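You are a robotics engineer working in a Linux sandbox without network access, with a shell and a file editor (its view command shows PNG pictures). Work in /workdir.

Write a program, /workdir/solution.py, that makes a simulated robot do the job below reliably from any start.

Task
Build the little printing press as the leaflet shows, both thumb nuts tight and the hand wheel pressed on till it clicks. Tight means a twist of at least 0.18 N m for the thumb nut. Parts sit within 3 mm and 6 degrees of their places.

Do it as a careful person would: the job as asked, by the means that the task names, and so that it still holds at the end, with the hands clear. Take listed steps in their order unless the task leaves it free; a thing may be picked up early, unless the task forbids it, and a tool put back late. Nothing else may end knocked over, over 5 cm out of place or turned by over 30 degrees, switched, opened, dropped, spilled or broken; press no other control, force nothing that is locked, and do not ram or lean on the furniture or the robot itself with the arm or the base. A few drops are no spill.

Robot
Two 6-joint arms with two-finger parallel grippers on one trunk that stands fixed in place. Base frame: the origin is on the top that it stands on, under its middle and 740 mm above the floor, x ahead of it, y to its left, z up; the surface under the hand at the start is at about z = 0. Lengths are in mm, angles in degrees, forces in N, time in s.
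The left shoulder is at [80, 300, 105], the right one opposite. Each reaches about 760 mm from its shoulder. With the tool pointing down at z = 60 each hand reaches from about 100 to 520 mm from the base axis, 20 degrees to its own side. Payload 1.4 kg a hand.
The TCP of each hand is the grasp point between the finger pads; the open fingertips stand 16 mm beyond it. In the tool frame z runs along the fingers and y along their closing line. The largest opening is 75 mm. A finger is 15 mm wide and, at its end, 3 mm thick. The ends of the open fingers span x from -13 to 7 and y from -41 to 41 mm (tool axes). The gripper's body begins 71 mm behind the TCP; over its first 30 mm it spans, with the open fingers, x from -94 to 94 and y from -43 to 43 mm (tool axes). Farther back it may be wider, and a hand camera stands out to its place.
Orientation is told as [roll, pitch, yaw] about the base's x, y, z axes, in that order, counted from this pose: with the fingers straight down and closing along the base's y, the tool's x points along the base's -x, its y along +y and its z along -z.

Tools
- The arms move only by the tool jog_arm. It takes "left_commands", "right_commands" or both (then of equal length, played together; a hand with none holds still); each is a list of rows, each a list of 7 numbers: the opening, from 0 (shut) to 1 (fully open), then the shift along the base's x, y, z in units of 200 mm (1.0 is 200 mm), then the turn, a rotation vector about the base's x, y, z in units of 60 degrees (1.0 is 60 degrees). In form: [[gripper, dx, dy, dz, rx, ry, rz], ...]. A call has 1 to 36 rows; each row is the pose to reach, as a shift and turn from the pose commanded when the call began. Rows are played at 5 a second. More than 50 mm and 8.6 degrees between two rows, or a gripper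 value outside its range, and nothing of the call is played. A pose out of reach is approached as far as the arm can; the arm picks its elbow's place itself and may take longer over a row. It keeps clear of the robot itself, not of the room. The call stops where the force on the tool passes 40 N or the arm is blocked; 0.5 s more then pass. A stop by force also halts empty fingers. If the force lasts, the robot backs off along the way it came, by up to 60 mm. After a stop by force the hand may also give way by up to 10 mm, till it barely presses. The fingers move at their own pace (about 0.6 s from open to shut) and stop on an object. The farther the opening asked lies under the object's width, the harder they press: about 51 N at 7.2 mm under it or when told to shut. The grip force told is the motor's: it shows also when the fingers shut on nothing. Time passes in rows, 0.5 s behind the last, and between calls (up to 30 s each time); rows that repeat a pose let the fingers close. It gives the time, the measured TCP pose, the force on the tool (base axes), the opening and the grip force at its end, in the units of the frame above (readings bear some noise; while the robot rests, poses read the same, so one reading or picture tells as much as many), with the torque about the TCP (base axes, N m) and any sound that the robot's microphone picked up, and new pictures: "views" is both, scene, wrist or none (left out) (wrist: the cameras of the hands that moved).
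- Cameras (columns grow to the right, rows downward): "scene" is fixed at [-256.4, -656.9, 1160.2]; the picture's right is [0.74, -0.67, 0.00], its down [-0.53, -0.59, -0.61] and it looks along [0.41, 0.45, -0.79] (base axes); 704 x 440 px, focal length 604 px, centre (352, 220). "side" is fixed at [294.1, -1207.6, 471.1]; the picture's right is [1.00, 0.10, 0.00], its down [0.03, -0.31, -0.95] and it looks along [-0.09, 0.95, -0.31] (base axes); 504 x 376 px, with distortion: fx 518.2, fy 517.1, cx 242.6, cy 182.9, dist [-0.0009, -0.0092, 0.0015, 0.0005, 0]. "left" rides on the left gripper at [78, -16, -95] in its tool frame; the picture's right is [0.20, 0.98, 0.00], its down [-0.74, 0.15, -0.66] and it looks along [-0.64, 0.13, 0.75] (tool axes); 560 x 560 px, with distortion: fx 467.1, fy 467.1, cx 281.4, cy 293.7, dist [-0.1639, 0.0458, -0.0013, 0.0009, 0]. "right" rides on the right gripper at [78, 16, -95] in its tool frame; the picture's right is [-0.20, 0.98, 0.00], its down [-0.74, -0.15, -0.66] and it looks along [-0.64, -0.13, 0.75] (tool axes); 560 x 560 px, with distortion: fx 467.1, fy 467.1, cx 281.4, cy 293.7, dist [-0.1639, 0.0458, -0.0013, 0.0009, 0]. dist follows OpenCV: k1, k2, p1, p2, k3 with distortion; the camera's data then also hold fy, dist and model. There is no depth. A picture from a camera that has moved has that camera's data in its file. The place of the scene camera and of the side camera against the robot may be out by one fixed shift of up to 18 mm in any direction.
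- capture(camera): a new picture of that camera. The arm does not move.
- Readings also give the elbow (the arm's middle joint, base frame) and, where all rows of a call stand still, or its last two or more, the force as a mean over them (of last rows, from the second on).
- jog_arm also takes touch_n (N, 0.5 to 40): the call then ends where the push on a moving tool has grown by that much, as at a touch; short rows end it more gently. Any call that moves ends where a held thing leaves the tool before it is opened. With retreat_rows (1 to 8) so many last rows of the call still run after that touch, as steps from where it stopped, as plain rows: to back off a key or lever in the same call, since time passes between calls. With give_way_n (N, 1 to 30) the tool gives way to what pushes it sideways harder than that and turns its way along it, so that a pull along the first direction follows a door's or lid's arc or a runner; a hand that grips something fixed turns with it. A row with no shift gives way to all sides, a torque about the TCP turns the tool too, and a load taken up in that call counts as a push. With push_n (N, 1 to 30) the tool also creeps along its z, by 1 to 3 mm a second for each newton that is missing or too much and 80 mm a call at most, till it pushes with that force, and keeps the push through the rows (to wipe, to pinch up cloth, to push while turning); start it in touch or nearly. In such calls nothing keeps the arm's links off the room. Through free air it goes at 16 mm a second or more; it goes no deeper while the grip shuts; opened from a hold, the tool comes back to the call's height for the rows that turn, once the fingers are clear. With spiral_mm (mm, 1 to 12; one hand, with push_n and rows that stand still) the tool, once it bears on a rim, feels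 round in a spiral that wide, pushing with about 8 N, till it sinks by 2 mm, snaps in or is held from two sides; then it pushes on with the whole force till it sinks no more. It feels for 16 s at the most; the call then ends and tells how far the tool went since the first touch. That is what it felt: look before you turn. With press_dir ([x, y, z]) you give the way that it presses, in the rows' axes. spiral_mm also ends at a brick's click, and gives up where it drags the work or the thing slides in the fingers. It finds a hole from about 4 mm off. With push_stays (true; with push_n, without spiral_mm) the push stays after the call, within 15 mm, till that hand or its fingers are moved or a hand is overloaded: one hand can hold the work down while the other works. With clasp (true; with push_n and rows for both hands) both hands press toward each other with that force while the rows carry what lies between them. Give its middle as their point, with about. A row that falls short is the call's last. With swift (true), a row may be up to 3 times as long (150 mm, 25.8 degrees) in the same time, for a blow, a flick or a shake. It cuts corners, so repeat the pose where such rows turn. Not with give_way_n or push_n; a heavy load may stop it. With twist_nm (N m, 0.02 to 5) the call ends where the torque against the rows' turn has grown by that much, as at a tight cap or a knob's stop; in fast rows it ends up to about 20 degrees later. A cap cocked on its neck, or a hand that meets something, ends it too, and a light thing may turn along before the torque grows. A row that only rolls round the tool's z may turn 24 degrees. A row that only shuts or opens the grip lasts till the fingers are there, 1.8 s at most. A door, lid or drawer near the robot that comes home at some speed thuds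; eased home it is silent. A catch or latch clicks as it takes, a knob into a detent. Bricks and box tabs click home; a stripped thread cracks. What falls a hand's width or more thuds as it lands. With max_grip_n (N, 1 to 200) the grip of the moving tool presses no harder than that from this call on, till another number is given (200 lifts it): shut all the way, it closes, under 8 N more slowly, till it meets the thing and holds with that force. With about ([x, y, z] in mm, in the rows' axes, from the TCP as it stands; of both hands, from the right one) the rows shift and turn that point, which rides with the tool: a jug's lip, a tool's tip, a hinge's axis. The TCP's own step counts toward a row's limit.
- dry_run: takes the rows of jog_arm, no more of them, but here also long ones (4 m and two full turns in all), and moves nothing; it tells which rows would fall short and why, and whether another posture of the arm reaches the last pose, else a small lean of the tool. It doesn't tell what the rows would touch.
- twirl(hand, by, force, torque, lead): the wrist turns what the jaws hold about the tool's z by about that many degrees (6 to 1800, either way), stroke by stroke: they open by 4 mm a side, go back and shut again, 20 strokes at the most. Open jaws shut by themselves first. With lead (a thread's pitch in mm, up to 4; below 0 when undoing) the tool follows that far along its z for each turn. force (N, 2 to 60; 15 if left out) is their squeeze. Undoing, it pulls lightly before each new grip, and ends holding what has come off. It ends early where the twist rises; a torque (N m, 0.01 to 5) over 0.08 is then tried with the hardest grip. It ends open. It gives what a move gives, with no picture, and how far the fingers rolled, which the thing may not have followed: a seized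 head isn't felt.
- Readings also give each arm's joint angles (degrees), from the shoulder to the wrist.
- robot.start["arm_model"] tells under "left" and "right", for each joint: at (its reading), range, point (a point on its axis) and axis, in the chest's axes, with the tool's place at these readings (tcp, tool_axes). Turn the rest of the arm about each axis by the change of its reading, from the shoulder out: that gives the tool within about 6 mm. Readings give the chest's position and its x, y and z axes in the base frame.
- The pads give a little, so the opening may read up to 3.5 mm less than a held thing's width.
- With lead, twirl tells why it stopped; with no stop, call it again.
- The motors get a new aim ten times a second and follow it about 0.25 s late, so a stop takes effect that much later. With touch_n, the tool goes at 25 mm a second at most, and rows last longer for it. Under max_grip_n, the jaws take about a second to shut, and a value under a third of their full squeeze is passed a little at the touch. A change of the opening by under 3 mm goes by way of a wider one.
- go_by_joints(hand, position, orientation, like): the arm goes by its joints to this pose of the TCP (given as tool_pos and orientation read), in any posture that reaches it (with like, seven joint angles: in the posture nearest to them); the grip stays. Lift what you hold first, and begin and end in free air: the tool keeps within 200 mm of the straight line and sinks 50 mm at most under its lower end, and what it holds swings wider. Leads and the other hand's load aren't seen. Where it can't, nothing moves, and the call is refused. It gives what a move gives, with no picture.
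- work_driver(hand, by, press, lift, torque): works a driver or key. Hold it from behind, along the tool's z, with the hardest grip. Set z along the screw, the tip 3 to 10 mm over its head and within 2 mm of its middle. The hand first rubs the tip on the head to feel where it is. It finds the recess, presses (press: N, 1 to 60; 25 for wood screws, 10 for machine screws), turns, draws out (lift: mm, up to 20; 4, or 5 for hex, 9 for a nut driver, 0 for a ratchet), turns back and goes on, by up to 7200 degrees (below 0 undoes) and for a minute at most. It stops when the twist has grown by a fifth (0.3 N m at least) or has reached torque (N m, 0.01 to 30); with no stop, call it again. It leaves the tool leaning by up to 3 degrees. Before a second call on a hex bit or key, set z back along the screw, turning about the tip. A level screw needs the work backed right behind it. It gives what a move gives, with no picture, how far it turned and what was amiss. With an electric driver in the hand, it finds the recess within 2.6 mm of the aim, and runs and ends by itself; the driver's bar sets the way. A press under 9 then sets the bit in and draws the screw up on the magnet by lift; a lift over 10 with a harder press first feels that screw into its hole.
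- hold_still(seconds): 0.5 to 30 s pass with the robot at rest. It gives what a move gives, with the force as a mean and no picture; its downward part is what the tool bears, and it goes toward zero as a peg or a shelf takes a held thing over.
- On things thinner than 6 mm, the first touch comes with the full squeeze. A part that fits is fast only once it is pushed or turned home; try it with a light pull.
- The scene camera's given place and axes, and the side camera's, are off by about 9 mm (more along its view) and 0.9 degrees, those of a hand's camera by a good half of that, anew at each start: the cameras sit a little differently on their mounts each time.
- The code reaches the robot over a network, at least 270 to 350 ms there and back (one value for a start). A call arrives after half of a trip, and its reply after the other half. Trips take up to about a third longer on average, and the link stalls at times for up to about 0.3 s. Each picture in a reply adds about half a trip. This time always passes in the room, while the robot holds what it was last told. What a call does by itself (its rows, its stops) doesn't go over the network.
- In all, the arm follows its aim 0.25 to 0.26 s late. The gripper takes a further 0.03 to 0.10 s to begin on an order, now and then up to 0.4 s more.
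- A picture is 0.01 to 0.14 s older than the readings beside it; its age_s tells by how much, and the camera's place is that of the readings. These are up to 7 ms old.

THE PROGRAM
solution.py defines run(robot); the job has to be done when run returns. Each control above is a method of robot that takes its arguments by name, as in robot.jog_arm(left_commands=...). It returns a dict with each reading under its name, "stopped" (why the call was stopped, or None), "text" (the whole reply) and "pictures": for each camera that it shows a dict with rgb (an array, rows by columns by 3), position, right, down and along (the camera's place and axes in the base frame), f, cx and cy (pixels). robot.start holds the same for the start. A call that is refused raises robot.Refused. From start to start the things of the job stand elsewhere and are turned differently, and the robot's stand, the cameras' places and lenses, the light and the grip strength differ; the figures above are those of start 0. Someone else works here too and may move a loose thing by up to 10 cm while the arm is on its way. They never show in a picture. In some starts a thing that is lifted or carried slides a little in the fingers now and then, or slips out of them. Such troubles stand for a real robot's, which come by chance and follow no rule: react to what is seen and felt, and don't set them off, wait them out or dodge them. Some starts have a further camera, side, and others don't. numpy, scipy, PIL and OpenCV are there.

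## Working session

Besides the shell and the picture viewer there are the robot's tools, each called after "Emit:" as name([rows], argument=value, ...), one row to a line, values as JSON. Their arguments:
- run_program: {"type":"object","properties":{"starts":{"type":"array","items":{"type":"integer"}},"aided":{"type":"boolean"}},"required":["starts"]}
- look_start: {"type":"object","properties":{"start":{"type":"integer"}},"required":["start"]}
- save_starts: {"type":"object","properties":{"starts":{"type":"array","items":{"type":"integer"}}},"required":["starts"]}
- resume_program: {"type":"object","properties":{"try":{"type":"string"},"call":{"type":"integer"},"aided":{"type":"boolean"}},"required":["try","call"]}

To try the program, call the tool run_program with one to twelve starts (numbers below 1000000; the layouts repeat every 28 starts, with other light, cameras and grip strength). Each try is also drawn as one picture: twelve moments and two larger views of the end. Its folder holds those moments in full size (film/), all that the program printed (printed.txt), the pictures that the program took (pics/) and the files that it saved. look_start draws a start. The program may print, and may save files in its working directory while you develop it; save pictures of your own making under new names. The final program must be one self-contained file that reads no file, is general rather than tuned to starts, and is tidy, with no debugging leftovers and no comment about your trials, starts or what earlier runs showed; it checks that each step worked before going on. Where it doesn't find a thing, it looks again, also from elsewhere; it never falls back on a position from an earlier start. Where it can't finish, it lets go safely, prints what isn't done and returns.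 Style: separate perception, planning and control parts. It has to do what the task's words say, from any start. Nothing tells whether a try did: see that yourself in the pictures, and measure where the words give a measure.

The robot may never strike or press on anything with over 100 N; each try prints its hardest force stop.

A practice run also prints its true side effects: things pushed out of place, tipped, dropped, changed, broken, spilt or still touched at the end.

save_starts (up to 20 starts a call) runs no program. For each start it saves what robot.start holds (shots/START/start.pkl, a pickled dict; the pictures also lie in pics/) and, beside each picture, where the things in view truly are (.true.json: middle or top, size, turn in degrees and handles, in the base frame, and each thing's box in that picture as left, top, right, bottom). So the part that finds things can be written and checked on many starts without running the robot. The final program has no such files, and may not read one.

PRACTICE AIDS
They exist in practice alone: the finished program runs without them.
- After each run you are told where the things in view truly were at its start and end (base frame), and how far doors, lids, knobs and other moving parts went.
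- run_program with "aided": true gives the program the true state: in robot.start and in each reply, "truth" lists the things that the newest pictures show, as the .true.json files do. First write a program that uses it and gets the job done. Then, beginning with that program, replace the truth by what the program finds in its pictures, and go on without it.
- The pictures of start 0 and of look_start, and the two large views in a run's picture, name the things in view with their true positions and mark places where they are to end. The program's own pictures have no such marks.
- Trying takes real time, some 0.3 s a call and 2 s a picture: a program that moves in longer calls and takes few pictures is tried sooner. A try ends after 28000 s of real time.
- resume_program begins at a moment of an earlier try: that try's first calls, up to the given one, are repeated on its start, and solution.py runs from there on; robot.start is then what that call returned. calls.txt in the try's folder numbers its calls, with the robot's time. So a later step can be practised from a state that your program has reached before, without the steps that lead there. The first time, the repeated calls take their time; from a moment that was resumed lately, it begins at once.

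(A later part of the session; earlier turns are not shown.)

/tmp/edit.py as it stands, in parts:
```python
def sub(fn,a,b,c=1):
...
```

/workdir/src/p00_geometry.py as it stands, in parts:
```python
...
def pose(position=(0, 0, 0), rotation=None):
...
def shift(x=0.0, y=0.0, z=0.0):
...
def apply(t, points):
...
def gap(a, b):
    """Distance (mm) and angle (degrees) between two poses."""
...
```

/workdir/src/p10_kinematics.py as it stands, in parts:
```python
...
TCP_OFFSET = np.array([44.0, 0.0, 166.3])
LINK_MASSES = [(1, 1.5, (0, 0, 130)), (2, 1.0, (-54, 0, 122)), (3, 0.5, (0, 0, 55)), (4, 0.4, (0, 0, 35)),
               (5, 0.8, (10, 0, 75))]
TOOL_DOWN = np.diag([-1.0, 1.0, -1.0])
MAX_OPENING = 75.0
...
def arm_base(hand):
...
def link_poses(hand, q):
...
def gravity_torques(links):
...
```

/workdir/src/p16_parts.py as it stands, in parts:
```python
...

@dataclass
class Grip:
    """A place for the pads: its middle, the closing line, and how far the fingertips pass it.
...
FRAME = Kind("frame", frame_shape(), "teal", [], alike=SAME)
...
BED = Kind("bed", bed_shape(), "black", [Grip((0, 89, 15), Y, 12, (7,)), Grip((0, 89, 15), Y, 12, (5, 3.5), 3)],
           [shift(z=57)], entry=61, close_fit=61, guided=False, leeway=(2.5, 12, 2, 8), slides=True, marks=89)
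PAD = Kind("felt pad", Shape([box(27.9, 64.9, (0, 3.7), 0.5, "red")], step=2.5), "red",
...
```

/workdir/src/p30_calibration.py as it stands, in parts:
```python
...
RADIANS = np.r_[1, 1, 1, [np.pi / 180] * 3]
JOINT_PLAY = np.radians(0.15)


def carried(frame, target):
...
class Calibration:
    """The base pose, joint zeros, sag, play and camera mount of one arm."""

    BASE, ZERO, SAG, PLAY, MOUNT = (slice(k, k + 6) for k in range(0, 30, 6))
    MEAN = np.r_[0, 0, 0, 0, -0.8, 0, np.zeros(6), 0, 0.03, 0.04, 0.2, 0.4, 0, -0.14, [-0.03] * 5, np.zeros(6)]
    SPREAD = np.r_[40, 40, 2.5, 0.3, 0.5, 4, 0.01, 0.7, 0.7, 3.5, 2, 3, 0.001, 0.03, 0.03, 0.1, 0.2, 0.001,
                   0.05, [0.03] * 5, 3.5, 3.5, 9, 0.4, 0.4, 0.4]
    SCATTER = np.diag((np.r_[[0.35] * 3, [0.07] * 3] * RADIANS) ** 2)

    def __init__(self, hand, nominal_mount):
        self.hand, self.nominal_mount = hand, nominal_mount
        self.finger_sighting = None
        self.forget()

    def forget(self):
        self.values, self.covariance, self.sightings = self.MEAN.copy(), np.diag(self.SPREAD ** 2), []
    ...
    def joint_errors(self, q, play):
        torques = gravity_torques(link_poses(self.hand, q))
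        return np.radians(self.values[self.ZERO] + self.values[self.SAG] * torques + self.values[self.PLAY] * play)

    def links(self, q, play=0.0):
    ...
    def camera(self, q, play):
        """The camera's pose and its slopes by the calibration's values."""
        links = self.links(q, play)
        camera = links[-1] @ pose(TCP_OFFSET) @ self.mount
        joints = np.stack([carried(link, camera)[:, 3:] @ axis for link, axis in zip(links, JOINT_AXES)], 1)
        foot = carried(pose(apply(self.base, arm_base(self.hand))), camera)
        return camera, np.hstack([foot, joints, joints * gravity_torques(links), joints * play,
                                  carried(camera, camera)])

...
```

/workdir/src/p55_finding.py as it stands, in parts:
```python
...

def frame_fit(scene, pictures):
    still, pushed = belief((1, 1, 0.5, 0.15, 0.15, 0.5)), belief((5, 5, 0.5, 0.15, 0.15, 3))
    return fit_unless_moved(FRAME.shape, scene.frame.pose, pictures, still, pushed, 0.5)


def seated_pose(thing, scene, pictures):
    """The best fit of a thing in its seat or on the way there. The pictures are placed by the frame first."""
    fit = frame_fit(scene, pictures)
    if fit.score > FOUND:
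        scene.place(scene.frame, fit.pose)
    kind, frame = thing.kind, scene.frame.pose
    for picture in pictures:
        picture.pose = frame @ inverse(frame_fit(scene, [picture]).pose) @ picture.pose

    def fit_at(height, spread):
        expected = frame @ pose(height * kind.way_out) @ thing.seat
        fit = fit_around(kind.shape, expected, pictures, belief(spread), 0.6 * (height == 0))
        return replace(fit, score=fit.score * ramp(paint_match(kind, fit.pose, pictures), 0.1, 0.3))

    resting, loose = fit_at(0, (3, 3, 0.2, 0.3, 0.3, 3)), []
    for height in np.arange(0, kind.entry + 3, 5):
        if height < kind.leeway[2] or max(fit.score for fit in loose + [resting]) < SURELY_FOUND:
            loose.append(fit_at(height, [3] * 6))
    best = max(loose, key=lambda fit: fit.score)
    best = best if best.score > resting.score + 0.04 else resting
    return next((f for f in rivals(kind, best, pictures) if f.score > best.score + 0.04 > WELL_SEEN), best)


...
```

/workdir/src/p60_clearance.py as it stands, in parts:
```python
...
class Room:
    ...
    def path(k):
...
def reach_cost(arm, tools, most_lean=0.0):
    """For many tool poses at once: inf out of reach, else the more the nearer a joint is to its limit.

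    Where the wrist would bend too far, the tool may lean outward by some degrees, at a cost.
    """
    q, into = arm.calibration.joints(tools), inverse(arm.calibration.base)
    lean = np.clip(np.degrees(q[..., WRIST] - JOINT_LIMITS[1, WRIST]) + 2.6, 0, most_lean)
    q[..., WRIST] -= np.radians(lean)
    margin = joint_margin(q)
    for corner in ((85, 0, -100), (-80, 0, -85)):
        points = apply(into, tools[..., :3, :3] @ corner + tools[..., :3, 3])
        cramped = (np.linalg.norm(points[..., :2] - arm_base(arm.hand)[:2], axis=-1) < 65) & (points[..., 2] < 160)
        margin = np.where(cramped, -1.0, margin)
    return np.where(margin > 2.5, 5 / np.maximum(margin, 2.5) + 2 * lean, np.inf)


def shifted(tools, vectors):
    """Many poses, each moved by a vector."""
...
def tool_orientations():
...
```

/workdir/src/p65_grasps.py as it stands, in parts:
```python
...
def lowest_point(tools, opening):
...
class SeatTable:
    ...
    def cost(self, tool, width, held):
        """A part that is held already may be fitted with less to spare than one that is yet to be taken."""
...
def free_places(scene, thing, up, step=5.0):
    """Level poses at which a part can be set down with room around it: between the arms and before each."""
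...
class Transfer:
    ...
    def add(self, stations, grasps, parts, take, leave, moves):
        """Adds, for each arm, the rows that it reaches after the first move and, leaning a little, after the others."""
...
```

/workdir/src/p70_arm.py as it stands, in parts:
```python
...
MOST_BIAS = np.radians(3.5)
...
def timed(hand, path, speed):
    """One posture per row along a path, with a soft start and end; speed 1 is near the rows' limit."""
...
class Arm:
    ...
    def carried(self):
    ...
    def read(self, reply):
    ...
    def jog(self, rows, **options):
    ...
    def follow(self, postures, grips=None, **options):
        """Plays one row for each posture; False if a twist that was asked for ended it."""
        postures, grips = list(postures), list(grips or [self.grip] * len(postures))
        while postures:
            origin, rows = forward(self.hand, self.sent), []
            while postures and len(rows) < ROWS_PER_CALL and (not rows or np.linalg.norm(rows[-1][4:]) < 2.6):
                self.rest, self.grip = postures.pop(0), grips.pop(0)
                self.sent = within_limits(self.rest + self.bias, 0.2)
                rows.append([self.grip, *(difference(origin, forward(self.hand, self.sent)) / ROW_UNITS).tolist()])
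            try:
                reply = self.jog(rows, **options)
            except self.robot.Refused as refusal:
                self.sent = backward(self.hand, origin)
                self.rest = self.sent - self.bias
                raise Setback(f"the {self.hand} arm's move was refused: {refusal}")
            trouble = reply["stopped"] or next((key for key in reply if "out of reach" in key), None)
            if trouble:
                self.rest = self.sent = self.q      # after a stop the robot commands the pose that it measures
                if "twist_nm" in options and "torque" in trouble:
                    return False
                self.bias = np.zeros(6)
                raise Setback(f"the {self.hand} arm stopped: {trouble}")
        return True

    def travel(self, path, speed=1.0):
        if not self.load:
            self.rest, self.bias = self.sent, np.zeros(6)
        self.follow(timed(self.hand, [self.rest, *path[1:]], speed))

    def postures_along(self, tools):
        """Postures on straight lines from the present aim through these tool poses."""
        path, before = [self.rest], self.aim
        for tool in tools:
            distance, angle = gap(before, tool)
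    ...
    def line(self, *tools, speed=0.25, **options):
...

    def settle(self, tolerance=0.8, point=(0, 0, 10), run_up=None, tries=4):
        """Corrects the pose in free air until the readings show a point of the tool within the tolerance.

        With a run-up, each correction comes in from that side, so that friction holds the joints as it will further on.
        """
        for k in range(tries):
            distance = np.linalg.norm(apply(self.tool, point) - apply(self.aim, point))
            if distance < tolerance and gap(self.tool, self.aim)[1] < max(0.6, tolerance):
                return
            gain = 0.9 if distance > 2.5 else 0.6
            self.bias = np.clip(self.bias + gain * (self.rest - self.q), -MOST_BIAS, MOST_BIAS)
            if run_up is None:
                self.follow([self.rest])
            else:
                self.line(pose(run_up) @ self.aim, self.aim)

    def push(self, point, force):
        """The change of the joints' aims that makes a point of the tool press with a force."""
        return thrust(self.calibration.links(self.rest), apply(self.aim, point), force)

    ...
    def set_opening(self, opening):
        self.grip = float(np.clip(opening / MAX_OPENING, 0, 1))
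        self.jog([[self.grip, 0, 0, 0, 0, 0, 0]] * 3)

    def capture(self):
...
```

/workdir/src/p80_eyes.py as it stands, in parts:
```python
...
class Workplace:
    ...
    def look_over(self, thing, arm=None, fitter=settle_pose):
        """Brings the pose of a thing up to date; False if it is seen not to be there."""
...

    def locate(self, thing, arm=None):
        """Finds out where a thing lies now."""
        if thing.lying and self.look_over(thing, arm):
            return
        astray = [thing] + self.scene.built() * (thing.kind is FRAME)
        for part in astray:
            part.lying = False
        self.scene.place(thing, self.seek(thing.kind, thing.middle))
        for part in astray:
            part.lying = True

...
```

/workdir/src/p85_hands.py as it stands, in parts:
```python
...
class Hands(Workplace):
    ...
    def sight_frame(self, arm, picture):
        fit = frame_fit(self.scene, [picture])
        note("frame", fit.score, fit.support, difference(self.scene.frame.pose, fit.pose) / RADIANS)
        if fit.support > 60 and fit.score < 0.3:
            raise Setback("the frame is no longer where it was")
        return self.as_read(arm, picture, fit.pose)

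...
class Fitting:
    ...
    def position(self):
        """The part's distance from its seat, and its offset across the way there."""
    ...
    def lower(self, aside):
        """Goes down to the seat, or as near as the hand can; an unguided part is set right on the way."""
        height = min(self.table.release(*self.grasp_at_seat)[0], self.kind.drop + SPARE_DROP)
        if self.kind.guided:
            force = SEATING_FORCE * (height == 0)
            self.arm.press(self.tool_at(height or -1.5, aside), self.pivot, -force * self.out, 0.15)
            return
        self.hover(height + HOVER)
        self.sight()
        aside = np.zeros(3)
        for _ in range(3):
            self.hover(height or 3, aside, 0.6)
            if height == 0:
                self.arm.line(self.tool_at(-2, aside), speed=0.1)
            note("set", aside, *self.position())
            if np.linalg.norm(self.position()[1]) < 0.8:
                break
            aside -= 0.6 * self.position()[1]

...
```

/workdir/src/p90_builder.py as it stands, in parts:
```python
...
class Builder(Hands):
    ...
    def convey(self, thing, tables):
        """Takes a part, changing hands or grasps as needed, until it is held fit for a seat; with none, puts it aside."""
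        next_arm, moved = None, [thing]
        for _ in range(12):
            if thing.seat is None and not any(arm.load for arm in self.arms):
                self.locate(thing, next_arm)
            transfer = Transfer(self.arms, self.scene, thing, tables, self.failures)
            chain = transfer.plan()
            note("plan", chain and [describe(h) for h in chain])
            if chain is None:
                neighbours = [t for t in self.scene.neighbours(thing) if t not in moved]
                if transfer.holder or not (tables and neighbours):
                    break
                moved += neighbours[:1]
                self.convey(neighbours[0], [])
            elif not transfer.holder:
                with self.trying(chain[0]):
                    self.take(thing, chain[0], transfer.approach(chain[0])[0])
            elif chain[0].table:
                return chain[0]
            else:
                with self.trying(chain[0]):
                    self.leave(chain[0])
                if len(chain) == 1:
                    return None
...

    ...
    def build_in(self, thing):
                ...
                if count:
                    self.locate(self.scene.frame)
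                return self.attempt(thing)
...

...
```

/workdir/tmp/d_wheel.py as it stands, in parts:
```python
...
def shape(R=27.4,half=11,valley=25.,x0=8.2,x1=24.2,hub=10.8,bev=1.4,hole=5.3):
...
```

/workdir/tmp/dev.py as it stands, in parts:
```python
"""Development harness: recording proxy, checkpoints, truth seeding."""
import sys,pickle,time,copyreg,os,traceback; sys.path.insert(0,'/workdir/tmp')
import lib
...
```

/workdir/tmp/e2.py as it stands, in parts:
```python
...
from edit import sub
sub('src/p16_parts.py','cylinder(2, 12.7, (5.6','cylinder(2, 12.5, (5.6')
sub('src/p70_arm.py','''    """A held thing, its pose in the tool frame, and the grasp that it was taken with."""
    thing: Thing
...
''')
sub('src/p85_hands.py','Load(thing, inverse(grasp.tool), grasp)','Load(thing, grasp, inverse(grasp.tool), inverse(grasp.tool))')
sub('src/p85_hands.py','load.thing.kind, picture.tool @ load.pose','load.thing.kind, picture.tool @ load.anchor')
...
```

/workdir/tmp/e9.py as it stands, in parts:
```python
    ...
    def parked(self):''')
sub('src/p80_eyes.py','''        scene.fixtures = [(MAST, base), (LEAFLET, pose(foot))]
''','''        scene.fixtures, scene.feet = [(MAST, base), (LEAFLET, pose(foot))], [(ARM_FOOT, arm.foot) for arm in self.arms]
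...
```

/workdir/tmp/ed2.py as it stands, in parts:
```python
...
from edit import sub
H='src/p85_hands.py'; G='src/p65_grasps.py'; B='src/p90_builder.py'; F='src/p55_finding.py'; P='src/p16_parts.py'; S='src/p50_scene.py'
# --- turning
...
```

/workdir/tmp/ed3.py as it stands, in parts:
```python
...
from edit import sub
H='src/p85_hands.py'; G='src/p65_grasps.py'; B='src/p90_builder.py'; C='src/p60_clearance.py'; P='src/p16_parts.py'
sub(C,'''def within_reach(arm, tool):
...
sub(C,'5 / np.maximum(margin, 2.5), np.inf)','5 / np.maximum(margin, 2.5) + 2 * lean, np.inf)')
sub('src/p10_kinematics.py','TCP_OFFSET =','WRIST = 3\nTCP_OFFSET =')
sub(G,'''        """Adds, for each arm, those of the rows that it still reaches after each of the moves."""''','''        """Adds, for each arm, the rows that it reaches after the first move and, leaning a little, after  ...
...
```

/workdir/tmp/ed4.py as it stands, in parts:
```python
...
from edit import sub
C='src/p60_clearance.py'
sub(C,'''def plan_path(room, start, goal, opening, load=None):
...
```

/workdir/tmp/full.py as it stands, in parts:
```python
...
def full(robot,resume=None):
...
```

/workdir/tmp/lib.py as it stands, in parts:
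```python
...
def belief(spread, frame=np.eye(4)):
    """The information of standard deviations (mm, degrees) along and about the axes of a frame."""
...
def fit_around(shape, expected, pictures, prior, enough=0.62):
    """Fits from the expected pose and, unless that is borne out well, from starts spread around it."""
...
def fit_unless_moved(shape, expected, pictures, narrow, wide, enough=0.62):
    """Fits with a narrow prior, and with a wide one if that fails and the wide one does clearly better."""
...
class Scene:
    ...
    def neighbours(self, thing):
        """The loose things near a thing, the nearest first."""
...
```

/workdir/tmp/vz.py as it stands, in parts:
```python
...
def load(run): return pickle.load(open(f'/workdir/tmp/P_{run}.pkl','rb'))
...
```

```bash
cd /workdir; sed -n 100,350p src/p65_grasps.py
```

```text
    @property
    def tool(self):
        return self.part @ self.grasp.tool


def finished_press(scene):
    return [(kind.shape, scene.frame.pose @ seat) for kind in dict.fromkeys(STOCK) for seat in kind.seats]


def free_places(scene, thing, up, step=5.0):
    """Level poses at which a part can be set down with room around it: between the arms and before each."""
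    kind, points = thing.kind, ground_points((110, -420), (520, 620), step)

    def distance_from(marked):
        return ndimage.distance_transform_edt(np.pad(~marked, 1))[1:-1, 1:-1] * step

    def ground_plan(pieces):
        marked = np.zeros(points.shape[:2], np.uint8)
        for shape, t in pieces:
            cells = (apply(t, shape.corners) - points[0, 0])[:, 1::-1] / step
            cv2.fillConvexPoly(marked, cv2.convexHull(cells.round().astype(np.int32)), 1)
        return marked > 0

    inside = scene.inside_board(points)
    room = distance_from(ground_plan(scene.obstacles([thing]) + scene.bounds + finished_press(scene)))
    edge = distance_from((np.abs(inside) < step) | (inside < (-120 if kind.round_about is not X else 0)))
    strips = ground_plan([(k.shape, t) for k, t in scene.rests]) | scene.on_wood(points)
    uneven = distance_from(strips) < 12
    merits = np.minimum(room, 55) - 20 * (inside < 0) - 25 * uneven
    merits[(room < 12) | (edge < 6) | (uneven & kind.small)] = -1000
    places = []
    for yaw in range(0, 360, 30):
        footprint = np.zeros((45, 45), np.uint8)
        cells = apply(turn(Z, yaw) @ kind.standing(up), kind.shape.corners)[:, 1::-1] / step + 22
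        cv2.fillConvexPoly(footprint, cv2.convexHull(cells.round().astype(np.int32)), 1)
        worst = cv2.erode(merits.astype(np.float32), footprint)
        for centre in ((270, 0), (270, 250), (270, -250)):
            merit = worst - 0.15 * np.linalg.norm(points[..., :2] - centre, axis=-1)
            for _ in range(2):
                spot = points[np.unravel_index(np.argmax(merit), merit.shape)]
                if merit.max() > -500:
                    places.append(shift(*spot[:2], scene.ground(spot)) @ turn(Z, yaw))
                merit[np.linalg.norm(points - spot, axis=-1) < 70] = -1000
    return np.unique(np.reshape(places, (-1, 4, 4)), axis=0)


class Transfer:
    """Finds the cheapest chain of takings and leavings that brings a part to one of its seats.

    A station is a resting pose of the part: 0 where it lies, 1 the seats, the others places
    where it can be set down to be taken anew. A hold is a grasp in one of the arms.
    With no seats given, the chain ends at one of those other places.
    """

    SOURCE, GOAL = 0, 1

    def __init__(self, arms, scene, thing, tables, failures=()):
        self.arms, self.scene, self.thing, self.kind, self.failures = arms, scene, thing, thing.kind, failures
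        self.holder = next((arm for arm in arms if arm.load and arm.load.thing is thing), None)
        self.grasps = list(grasps_of(self.kind))
        if self.holder:
            self.grasps.append(replace(self.holder.load.grasp, tool=inverse(self.holder.load.pose)))
        self.tools = np.array([g.tool for g in self.grasps])
        touched = [thing] + scene.beneath(thing)
        self.rooms = {arm: Room(arm, scene, touched, arm.other.parking) for arm in arms}
        self.others = Obstacles(scene.obstacles(touched))
        self.rows = {key: [] for key in ("station", "hold", "part", "take", "leave")}
        self.seats, self.tables, self.checked, self.stations = tables, {}, set(), 2
        if not self.holder:
            self.add_source(thing.pose)
        for table in tables:
            self.add_seat(table)

    def add(self, stations, grasps, parts, take, leave, moves):
        """Adds, for each arm, the rows that it reaches after the first move and, leaning a little, after the others."""
        tools = parts @ self.tools[grasps]
        first = len(self.rows["hold"])
        for k, arm in enumerate(self.arms):
            reach = [reach_cost(arm, move @ tools, MOST_LEAN * (move is not moves[0])) for move in moves]
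            cost = awkwardness(tools) + np.max(reach, 0)
            keep = np.isfinite(cost)
            new = dict(station=stations, hold=grasps + k * len(self.grasps), part=parts,
                       take=cost + take + np.array([g.cost for g in self.grasps])[grasps], leave=cost + leave)
            for key, values in new.items():
                old = self.rows[key]
                self.rows[key] = np.concatenate([old, values[keep]]) if len(old) else values[keep]
        return range(first, len(self.rows["hold"]))

    def pairs(self, parts, steepest):
        """The grasps and part poses with the fingers pointing down enough and closing nearly level."""
        tools = parts[:, None] @ self.tools
        p, g = np.nonzero((tools[..., 2, 2] < -np.cos(np.radians(steepest))) & (np.abs(tools[..., 2, 1]) < 0.5))
        return p, g, tools[p, g]

    def add_source(self, t, cost=0.0):
        parts = t @ self.kind.symmetries
        p, g, tools = self.pairs(parts, 60)
        keep = lowest_point(tools, 30) > self.scene.floor_at(self.thing) + self.kind.skim
        self.add(np.full(keep.sum(), self.SOURCE), g[keep], parts[p[keep]], cost, np.inf, [shift(), shift(z=15)])

    def add_tipped(self):
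        """Grasps that meet a small part at a slant, so that the closing fingers have to tip it straight."""
        if self.kind.small and not self.holder and self.thing.seat is None:
            for axis, angle in itertools.product((X, Y, Z), (-22, -11, 11, 22)):
                tip = pose(self.kind.middle) @ turn(axis, angle) @ pose(-self.kind.middle)
                self.add_source(self.thing.pose @ tip, 12 + abs(angle) / 3)

    def add_seat(self, table):
        out = self.scene.frame.pose[:3, :3] @ self.kind.way_out
        parts = self.scene.frame.pose @ table.seat @ self.kind.symmetries
        p, g, _ = self.pairs(parts, 95)
        p, g = (index[[not self.grasps[k].skew for k in g]] for index in (p, g))
        moves = [pose(out * self.kind.drop), pose(out * (self.kind.entry + HOVER))]
        if self.kind is NUT:
            moves += [moves[1] @ clockwise(parts[0], FIRST_STROKE * share) for share in (0.5, 1)]
        costs = np.array([self.grasps[k].cost_at_seat for k in g])
        for row in self.add(np.full(len(p), self.GOAL), g, parts[p], np.inf, costs, moves):
            self.tables[row] = table

    def add_relays(self):
        """Stations between the arms and before each of them, in each of the part's resting poses."""
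        kind = self.kind
        upright = (self.thing.pose @ kind.symmetries)[:, 2, :3] @ kind.ups[0]
        turning = upright.max() < 0.8
        tilts = [np.eye(4)] + [turn(axis, 14 * s) for axis in (X, Y) for s in BOTH if turning or self.holder]
        for up in kind.ups if turning else kind.ups[:1]:
            places = free_places(self.scene, self.thing, up)
            stations = self.stations + np.arange(len(places))
            self.stations += len(places)
            for k, tilt in enumerate(tilts):
                resting = tilt @ kind.standing(up)
                parts = shift(z=-apply(resting, kind.shape.corners)[:, 2].min()) @ resting @ kind.symmetries
                p, g, tools = self.pairs(parts, 45)
                spare, own = lowest_point(tools, 30) - kind.skim, g >= len(grasps_of(kind))
                keep = (np.abs(tools[:, 2, 1]) < 0.12 + 0.2 * own) & (spare > -FALL * (own | (not kind.small)))
                keep &= own | turning | (k == 0)
                if keep.any() and len(places):
                    p, g, spare = p[keep], g[keep], np.tile(spare[keep], len(places))
                    placed = shifted((places[:, None] @ parts[p]).reshape(-1, 4, 4), np.outer(np.maximum(-spare, 0), Z))
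                    self.add(np.repeat(stations, len(p)), np.tile(g, len(places)), placed,
                             np.where(spare > 0.3, 0.0, np.inf) + (np.inf if k else 0.0),
                             2.0 * bool(k) + 0.3 * np.maximum(-spare, 0), [shift(z=8)])

    def handling(self, row):
        arm, grasp = divmod(self.rows["hold"][row], len(self.grasps))
        return Handling(self.arms[arm], self.grasps[grasp], self.rows["part"][row], self.tables.get(row))

    def approach(self, handling):
        """The opening with which to come to a lying part, and the clearance from other things."""
        part, best = Obstacles([(self.kind.shape, handling.part)]), (MAX_OPENING, -FAR)
        for spare in (18, 12, 7):
            opening, least = min(handling.grasp.width + spare, MAX_OPENING), spare / 2
            for back in (0, 12, 25, BACK_OFF):
                pieces = hand_pieces(handling.tool @ shift(z=-back), opening)
                least = min(self.others.from_pieces(pieces, least), part.from_pieces(pieces, least) + 2)
            best = max(best, (opening, least), key=lambda option: option[1])
            if least > 4:
                break
        return best

    def failed(self, handling):
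        """How often a handling like this one has failed."""
        return sum(distance < 8 and angle < 10 for distance, angle in (gap(handling.tool, t) for t in self.failures))

    def extra_cost(self, row):
        """What a close look at the clearances adds to a row's cost."""
        h = self.handling(row)
        table = h.table
        if table:
            local = inverse(self.scene.frame.pose) @ h.tool
            cost = table.cost(local, h.grasp.width, h.grasp not in grasps_of(self.kind))
            out = self.scene.frame.pose[:3, :3] @ self.kind.way_out
            if not np.isfinite(cost):
                return cost
            ways = (table.release(local, h.grasp.width)[0] * out, (self.kind.entry + HOVER) * out + APPROACH * Z)
            tools, opening = [shifted(h.tool, way) for way in ways], h.grasp.width + LET_GO
        else:
            opening, clearance = self.approach(h)
            if clearance < 1.5:
                return np.inf
            cost, tools = 6 / clearance, [shifted(h.tool, 2.5 * Z), h.tool @ shift(z=-BACK_OFF)]
        room = self.rooms[h.arm]
        near, far = (room.clearance(within_reach(h.arm, tool), opening, limit=12) for tool in tools)
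        return cost + FAILURE_COST * self.failed(h) + 24 / far - 2 if near > 0.5 and far > 3 else np.inf

    def chain(self):
        """The rows of the cheapest chain by the costs as they stand."""
        r, holds = self.rows, len(self.arms) * len(self.grasps)
        if not len(r["hold"]):
            return None
        own = np.arange(holds) % len(self.grasps) >= len(grasps_of(self.kind))
        take = np.where(own[r["hold"]], np.inf, r["take"])
        lying, ends = np.full(self.stations, np.inf), np.arange(self.stations) >= self.GOAL
        ends[2:] = not self.seats
        for _ in range(5 if self.stations > 2 else 1):
            onward = np.where(ends, 0.0, lying + RELAY_COST)
            leaving, held = r["leave"] + onward[r["station"]], np.full(holds, np.inf)
            np.minimum.at(held, r["hold"], leaving)
            taking = take + held[r["hold"]]
            np.minimum.at(lying, r["station"], taking)
        rows, station = [], self.SOURCE
        while not ends[station]:
            if self.holder and not rows:
                hold = (self.arms.index(self.holder) + 1) * len(self.grasps) - 1
                if not np.isfinite(held[hold]):
                    return None
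            elif np.isfinite(lying[station]) and len(rows) < 12:
                rows.append(int(np.argmin(np.where(r["station"] == station, taking, np.inf))))
                hold = r["hold"][rows[-1]]
            else:
                return None
            rows.append(int(np.argmin(np.where(r["hold"] == hold, leaving, np.inf))))
            station = r["station"][rows[-1]]
        return rows

    def check(self, row):
        self.checked.add(row)
        extra = self.extra_cost(row)
        for key in ("take", "leave"):
            self.rows[key][row] += extra - HEAD_START
        return np.isfinite(extra)

    def search(self, patience):
        """Checks the rows of the cheapest chain, those at its ends first, until a chain stands."""
        for _ in range(patience):
            rows = self.chain()
            if rows is None or self.checked.issuperset(rows):
                return rows
            all(row in self.checked or self.check(row) for row in rows[-1:] + rows[:-1])
        return None

    def taking(self):
        """The best way to take the part where it lies, whatever may follow, or None."""
        while np.isfinite(self.rows["take"]).any():
            row = int(np.argmin(self.rows["take"]))
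            if row in self.checked:
                return self.handling(row)
            self.check(row)
        return None

    def plan(self):
        """Takings and leavings in turn (a held part's begin with a leaving), or None."""
        rows = self.search(2000)
        for widen in (self.add_relays, self.add_tipped):
            if rows is None or self.rows["leave"][rows[::-2]].sum() + self.rows["take"][rows[-2::-2]].sum() > RELAY_COST + 2:
                widen()
                rows = self.search(1500) or rows
        return rows and [self.handling(row) for row in rows]
```

```bash
cd /workdir; export OMP_NUM_THREADS=1; cat > tmp/e1.py <<'E'
import sys; sys.path.insert(0,'/workdir/tmp')
from edit import sub
# 1 calibration
f='src/p30_calibration.py'
sub(f,'''JOINT_PLAY = np.radians(0.15)
''','''JOINT_PLAY = np.radians(0.15)
SLACK_TORQUES = np.array([1, 0.5, 0.8, 0.17, 0.15, 1])      # N m: the loads that take up the gears' slack
''')
sub(f,'''@dataclass
class Sighting:''','''def strains(links, play):
    """What each joint's error goes with: nothing, its load, the side that the load is on, and its last motion."""
    torques = gravity_torques(links)
    return np.stack([np.ones(6), torques, np.tanh(torques / SLACK_TORQUES), np.ones(6) * play])


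@dataclass
class Sighting:''')
s=open(f).read()
a=s.index('    """The base pose, joint zeros'); b=s.index('    SCATTER = ')
s=s[:a]+'''    """The base pose, the joints' zeros, sag, slack and play, and the camera mount of one arm."""

    BASE, ZERO, JOINTS, MOUNT = slice(0, 6), slice(6, 12), slice(6, 30), slice(30, 36)
    MEAN = np.ravel([[0, 0, 0, 0, -0.8, 0],
                     [0, 0, 0, 0, 0, 0],
                     [0, 0.04, 0.04, 0.18, 0.27, 0],
                     [0, 0.28, 0, 0.12, 0.14, 0],
                     [-0.1, -0.02, -0.01, -0.01, -0.02, -0.01],
                     [0, 0, 0, 0, 0, 0]])
    SPREAD = np.ravel([[40, 40, 2.5, 0.3, 0.5, 4],
                       [0.01, 0.7, 0.7, 3.5, 2, 3],
                       [0.001, 0.03, 0.03, 0.1, 0.15, 0.001],
                       [0.001, 0.12, 0.02, 0.06, 0.05, 0.001],
                       [0.05, 0.03, 0.03, 0.03, 0.03, 0.03],
                       [3.5, 3.5, 9, 0.4, 0.4, 0.4]])
'''+s[b:]
open(f,'w').write(s)
sub(f,'''        torques = gravity_torques(link_poses(self.hand, q))
        return np.radians(self.values[self.ZERO] + self.values[self.SAG] * torques + self.values[self.PLAY] * play)
''','''        return np.radians((self.values[self.JOINTS].reshape(4, 6) * strains(link_poses(self.hand, q), play)).sum(0))
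''')
sub(f,'''        return camera, np.hstack([foot, joints, joints * gravity_torques(links), joints * play,
                                  carried(camera, camera)])''','''        return camera, np.hstack([foot, *(joints * strain for strain in strains(links, play)), carried(camera, camera)])''')
sub('src/p10_kinematics.py','''LINK_MASSES = [(1, 1.5, (0, 0, 130)), (2, 1.0, (-54, 0, 122)), (3, 0.5, (0, 0, 55)), (4, 0.4, (0, 0, 35)),
               (5, 0.8, (10, 0, 75))]''','''LINK_MASSES = [(1, 1.5, (0, 0, 133)), (2, 1.0, (-71, 0, 163)), (3, 0.5, (0, 0, 55)), (4, 0.4, (0, 0, 35)),
               (5, 0.8, (5, 0, 79))]''')
# 2 near the swivel axis
f='src/p60_clearance.py'
sub(f,'''    Where the wrist would bend too far, the tool may lean outward by some degrees, at a cost.
    """''','''    Where the wrist would bend too far, the tool may lean outward by some degrees, at a cost.
    Poses near the arm's own foot cost more, as its readings are poor there.
    """''')
sub(f,'''    return np.where(margin > 2.5, 5 / np.maximum(margin, 2.5) + 2 * lean, np.inf)''','''    radius = np.linalg.norm(apply(into, tools[..., :3, 3])[..., :2] - arm_base(arm.hand)[:2], axis=-1)
    return np.where(margin > 2.5, 5 / np.maximum(margin, 2.5) + 2 * lean + np.clip(14 - radius / 10, 0, 4), np.inf)''')
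f='src/p55_finding.py'
sub(f,'''def frame_fit(scene, pictures):
    still, pushed = belief((1, 1, 0.5, 0.15, 0.15, 0.5)), belief((5, 5, 0.5, 0.15, 0.15, 3))
    return fit_unless_moved(FRAME.shape, scene.frame.pose, pictures, still, pushed, 0.5)
''','''def standing_pose(frame, scene, pictures):
    """The best fit of the frame, which may have been pushed along the board."""
    return fit_unless_moved(FRAME.shape, frame.pose, pictures, FRAME_STILL, belief((5, 5, 0.5, 0.15, 0.15, 3)), 0.5)


def frame_as_seen(scene, picture):
    """The fit of the frame to one picture, whose camera may point a little otherwise than is thought."""
    frame = scene.frame.pose
    fit = standing_pose(scene.frame, scene, [picture])
    if fit.score < 0.62:
        swings = carried(picture.pose, frame)
        turned = fit_around(FRAME.shape, frame, [picture], np.linalg.inv(np.linalg.inv(FRAME_STILL) + swings @ swings.T))
        fit = turned if turned.score > fit.score + 0.08 else fit
    return fit
''')
sub(f,'''    fit = frame_fit(scene, pictures)
''','''    fit = standing_pose(scene.frame, scene, pictures)
''')
sub(f,'frame_fit(scene, [picture]).pose','frame_as_seen(scene, picture).pose')
sub(f,'def standing_pose(','''FRAME_STILL = belief((1, 1, 0.5, 0.15, 0.15, 0.5))


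def standing_pose(''')
f='src/p85_hands.py'
sub(f,'frame_fit(self.scene, [picture])','frame_as_seen(self.scene, picture)')
sub(f,'''            if np.linalg.norm(self.position()[1]) < 0.8:
                break
            aside -= 0.6 * self.position()[1]''','''            reached, offset = self.position()
            if np.linalg.norm(offset) < 0.8 or reached > height + 4:
                break
            aside = np.clip(aside - 0.6 * offset, -2.5, 2.5)''')
f='src/p80_eyes.py'
sub(f,'''    def locate(self, thing, arm=None):
        """Finds out where a thing lies now."""
        if thing.lying and self.look_over(thing, arm):''','''    def locate(self, thing, arm=None, fitter=settle_pose):
        """Finds out where a thing lies now."""
        if thing.lying and self.look_over(thing, arm, fitter):''')
f='src/p90_builder.py'
sub(f,'self.locate(self.scene.frame)','self.locate(self.scene.frame, fitter=standing_pose)')
sub(f,'''                neighbours = [t for t in self.scene.neighbours(thing) if t not in moved]
                if transfer.holder or not (tables and neighbours):
                    break
                moved += neighbours[:1]
                self.convey(neighbours[0], [])''','''                hindering = [thing] if transfer.holder else [t for t in self.scene.neighbours(thing) if t not in moved]
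                if not (tables and hindering):
                    break
                moved += hindering[:1]
                self.convey(hindering[0], [])''')
sub('src/p16_parts.py','entry=61, close_fit=61, guided=False,','entry=61, close_fit=61, sink=4.2, guided=False,')
f='src/p65_grasps.py'
sub(f,'''    def handling(self, row):''','''    def add_drops(self):
        """A station for a held part that is only to be got rid of: just above the ground, however it comes to lie."""
        if self.holder and not self.seats:
            turned = np.array([pose(rotation=r) @ self.holder.load.pose for r in tool_orientations()[:600:7]])
            lowest = np.minimum([apply(t, self.kind.shape.corners)[:, 2].min() for t in turned],
                                lowest_point(turned @ self.tools[-1], MAX_OPENING) - 1)
            turned = shifted(turned, -np.c_[[apply(t, self.kind.middle)[:2] for t in turned], lowest])
            places = np.unique(free_places(self.scene, self.thing, self.kind.ups[0])[:, :3, 3], axis=0)
            parts = np.reshape([shifted(turned, place) for place in places], (-1, 4, 4))
            self.add(np.full(len(parts), self.stations), np.full(len(parts), len(self.grasps) - 1), parts, np.inf,
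                     DROP_COST, [shift(z=8)])
            self.stations += 1

    def handling(self, row):''')
sub(f,'for widen in (self.add_relays, self.add_tipped):','for widen in (self.add_relays, self.add_tipped, self.add_drops):')
# 3,4 arm
f='src/p70_arm.py'
sub(f,'''                self.rest = self.sent = self.q      # after a stop the robot commands the pose that it measures
''','''                self.rest = self.sent = self.q      # after a stop the robot commands about the pose that it measures
''')
sub(f,'''    def travel(self, path, speed=1.0):
        if not self.load:
            self.rest, self.bias = self.sent, np.zeros(6)
        self.follow(timed(self.hand, [self.rest, *path[1:]], speed))
''','''    def travel(self, path, speed=1.0):
        """Follows a path through free air. An empty hand that ends far off shows what the motors were truly told."""
        if not self.load:
            self.rest, self.bias = self.sent, np.zeros(6)
        self.follow(timed(self.hand, [self.rest, *path[1:]], speed))
        distance, angle = gap(self.tool, self.aim)
        if not self.load and (distance > 5.5 or angle > 1.0):
            self.rest = self.sent = self.sent + 0.6 * (self.q - self.sent)
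''')
s=open(f).read()
a=s.index('    def settle('); b=s.index('    def push(')
s=s[:a]+'''    def miss(self, point):
        return apply(self.aim, point) - apply(self.tool, point)

    def change_bias(self, bias, rows):
        change, self.bias = bias - self.bias, bias
        self.follow([self.rest - change * share for share in np.linspace(1, 0, rows + 1)[1:]])

    def settle(self, tolerance=0.8, point=(0, 0, 10), run_up=None):
        """Corrects the pose until the readings show a point of the tool within the tolerance, unless it is held up.

        With a run-up, each correction comes in from that side, so that friction holds the joints as it will further on.
        """
        old_bias, first = self.bias, self.miss(point)
        gain, last = 0.85, first
        for _ in range(4):
            miss = self.miss(point)
            distance = np.linalg.norm(miss)
            if distance < tolerance and gap(self.tool, self.aim)[1] < max(0.6, tolerance):
                return
            gain, last = 0.6 if distance < 2.5 or miss @ last < 0 else gain, miss
            bias = np.clip(self.bias + gain * (self.rest - self.q), -MOST_BIAS, MOST_BIAS)
            if run_up is None:
                self.change_bias(bias, 1 + min(int(distance / 2), 3))
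            else:
                self.bias = bias
                self.line(pose(run_up) @ self.aim, self.aim)
        if self.miss(point) @ first > np.linalg.norm(first) * max(3.5, 0.7 * np.linalg.norm(first)):
            self.change_bias(old_bias, 4)

'''+s[b:]
open(f,'w').write(s)
sub(f,'''        self.jog([[self.grip, 0, 0, 0, 0, 0, 0]] * 3)
''','''        for _ in range(2):
            if not self.jog([[self.grip, 0, 0, 0, 0, 0, 0]] * 3)["stopped"]:
                return
            self.rest, self.sent, self.bias = self.q, self.q, np.zeros(6)
''')
E
python3 tmp/e1.py; grep -n "RELAY_COST\|FAILURE_COST\|HEAD_START" src/p65_grasps.py | head -4; grep -n "tries=" src/*.py; grep -n "frame_fit" src/*.py tmp/{full,dev,mock1}.py; sed -n 1,20p src/p65_grasps.py; grep -n "def lowest_point" -A8 src/p65_grasps.py src/p60_clearance.py; grep -n "def apply" -A6 src/p00_geometry.py
```

```text
15:RELAY_COST = 8.0
16:FAILURE_COST = 5.0
17:HEAD_START = 1.6        # by how much a handling that has been checked is preferred
297:        return cost + FAILURE_COST * self.failed(h) + 24 / far - 2 if near > 0.5 and far > 3 else np.inf
src/p85_hands.py:266:    def enter(self, tries=20):
# =============================================================================
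# PLANNING: grasps, and the way of a part from where it lies to its seat
# =============================================================================

FINGERTIP = np.array([-1.3, 0.0, 16.0])
LET_GO = 5.0            # how much the fingers open to let go
HOVER = 6.0             # distance before the close fit at which a part is lined up
APPROACH = 19.0         # height over that place at which the way to a seat begins
BACK_OFF = 40.0         # length of the straight way to a grasp
FIRST_STROKE = 40.0     # degrees that a nut is turned before it is first let go
TURNING_OPENING = 45.0
SPARE_DROP = 3.0
FALL = 6.0              # how far a part may fall where the fingertips reach below it
MOST_LEAN = 5.0         # degrees by which a part may lean where it enters the frame
RELAY_COST = 8.0
FAILURE_COST = 5.0
HEAD_START = 1.6        # by how much a handling that has been checked is preferred


@dataclass(eq=False)
src/p65_grasps.py:51:def lowest_point(tools, opening):
src/p65_grasps.py-52-    corners = np.vstack([apply(t, shape.corners) for shape, t in hand_pieces(np.eye(4), opening)])
src/p65_grasps.py-53-    return (tools[..., 2, :3] @ corners.T).min(-1) + tools[..., 2, 3]
src/p65_grasps.py-54-
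src/p65_grasps.py-55-
src/p65_grasps.py-56-class SeatTable:
src/p65_grasps.py-57-    """How near to a seat each pose of the tool can bring a part. All poses are in the frame's axes."""
src/p65_grasps.py-58-
src/p65_grasps.py-59-    def __init__(self, kind, seat, filled):
71:def apply(t, points):
72-    return np.asarray(points, float) @ t[:3, :3].T + t[:3, 3]
73-
74-
75-def difference(a, b):
76-    """Shift and rotation vector (radians) that lead from pose a to pose b."""
77-    return np.r_[b[:3, 3] - a[:3, 3], log_so3(b[:3, :3] @ a[:3, :3].T)]
```

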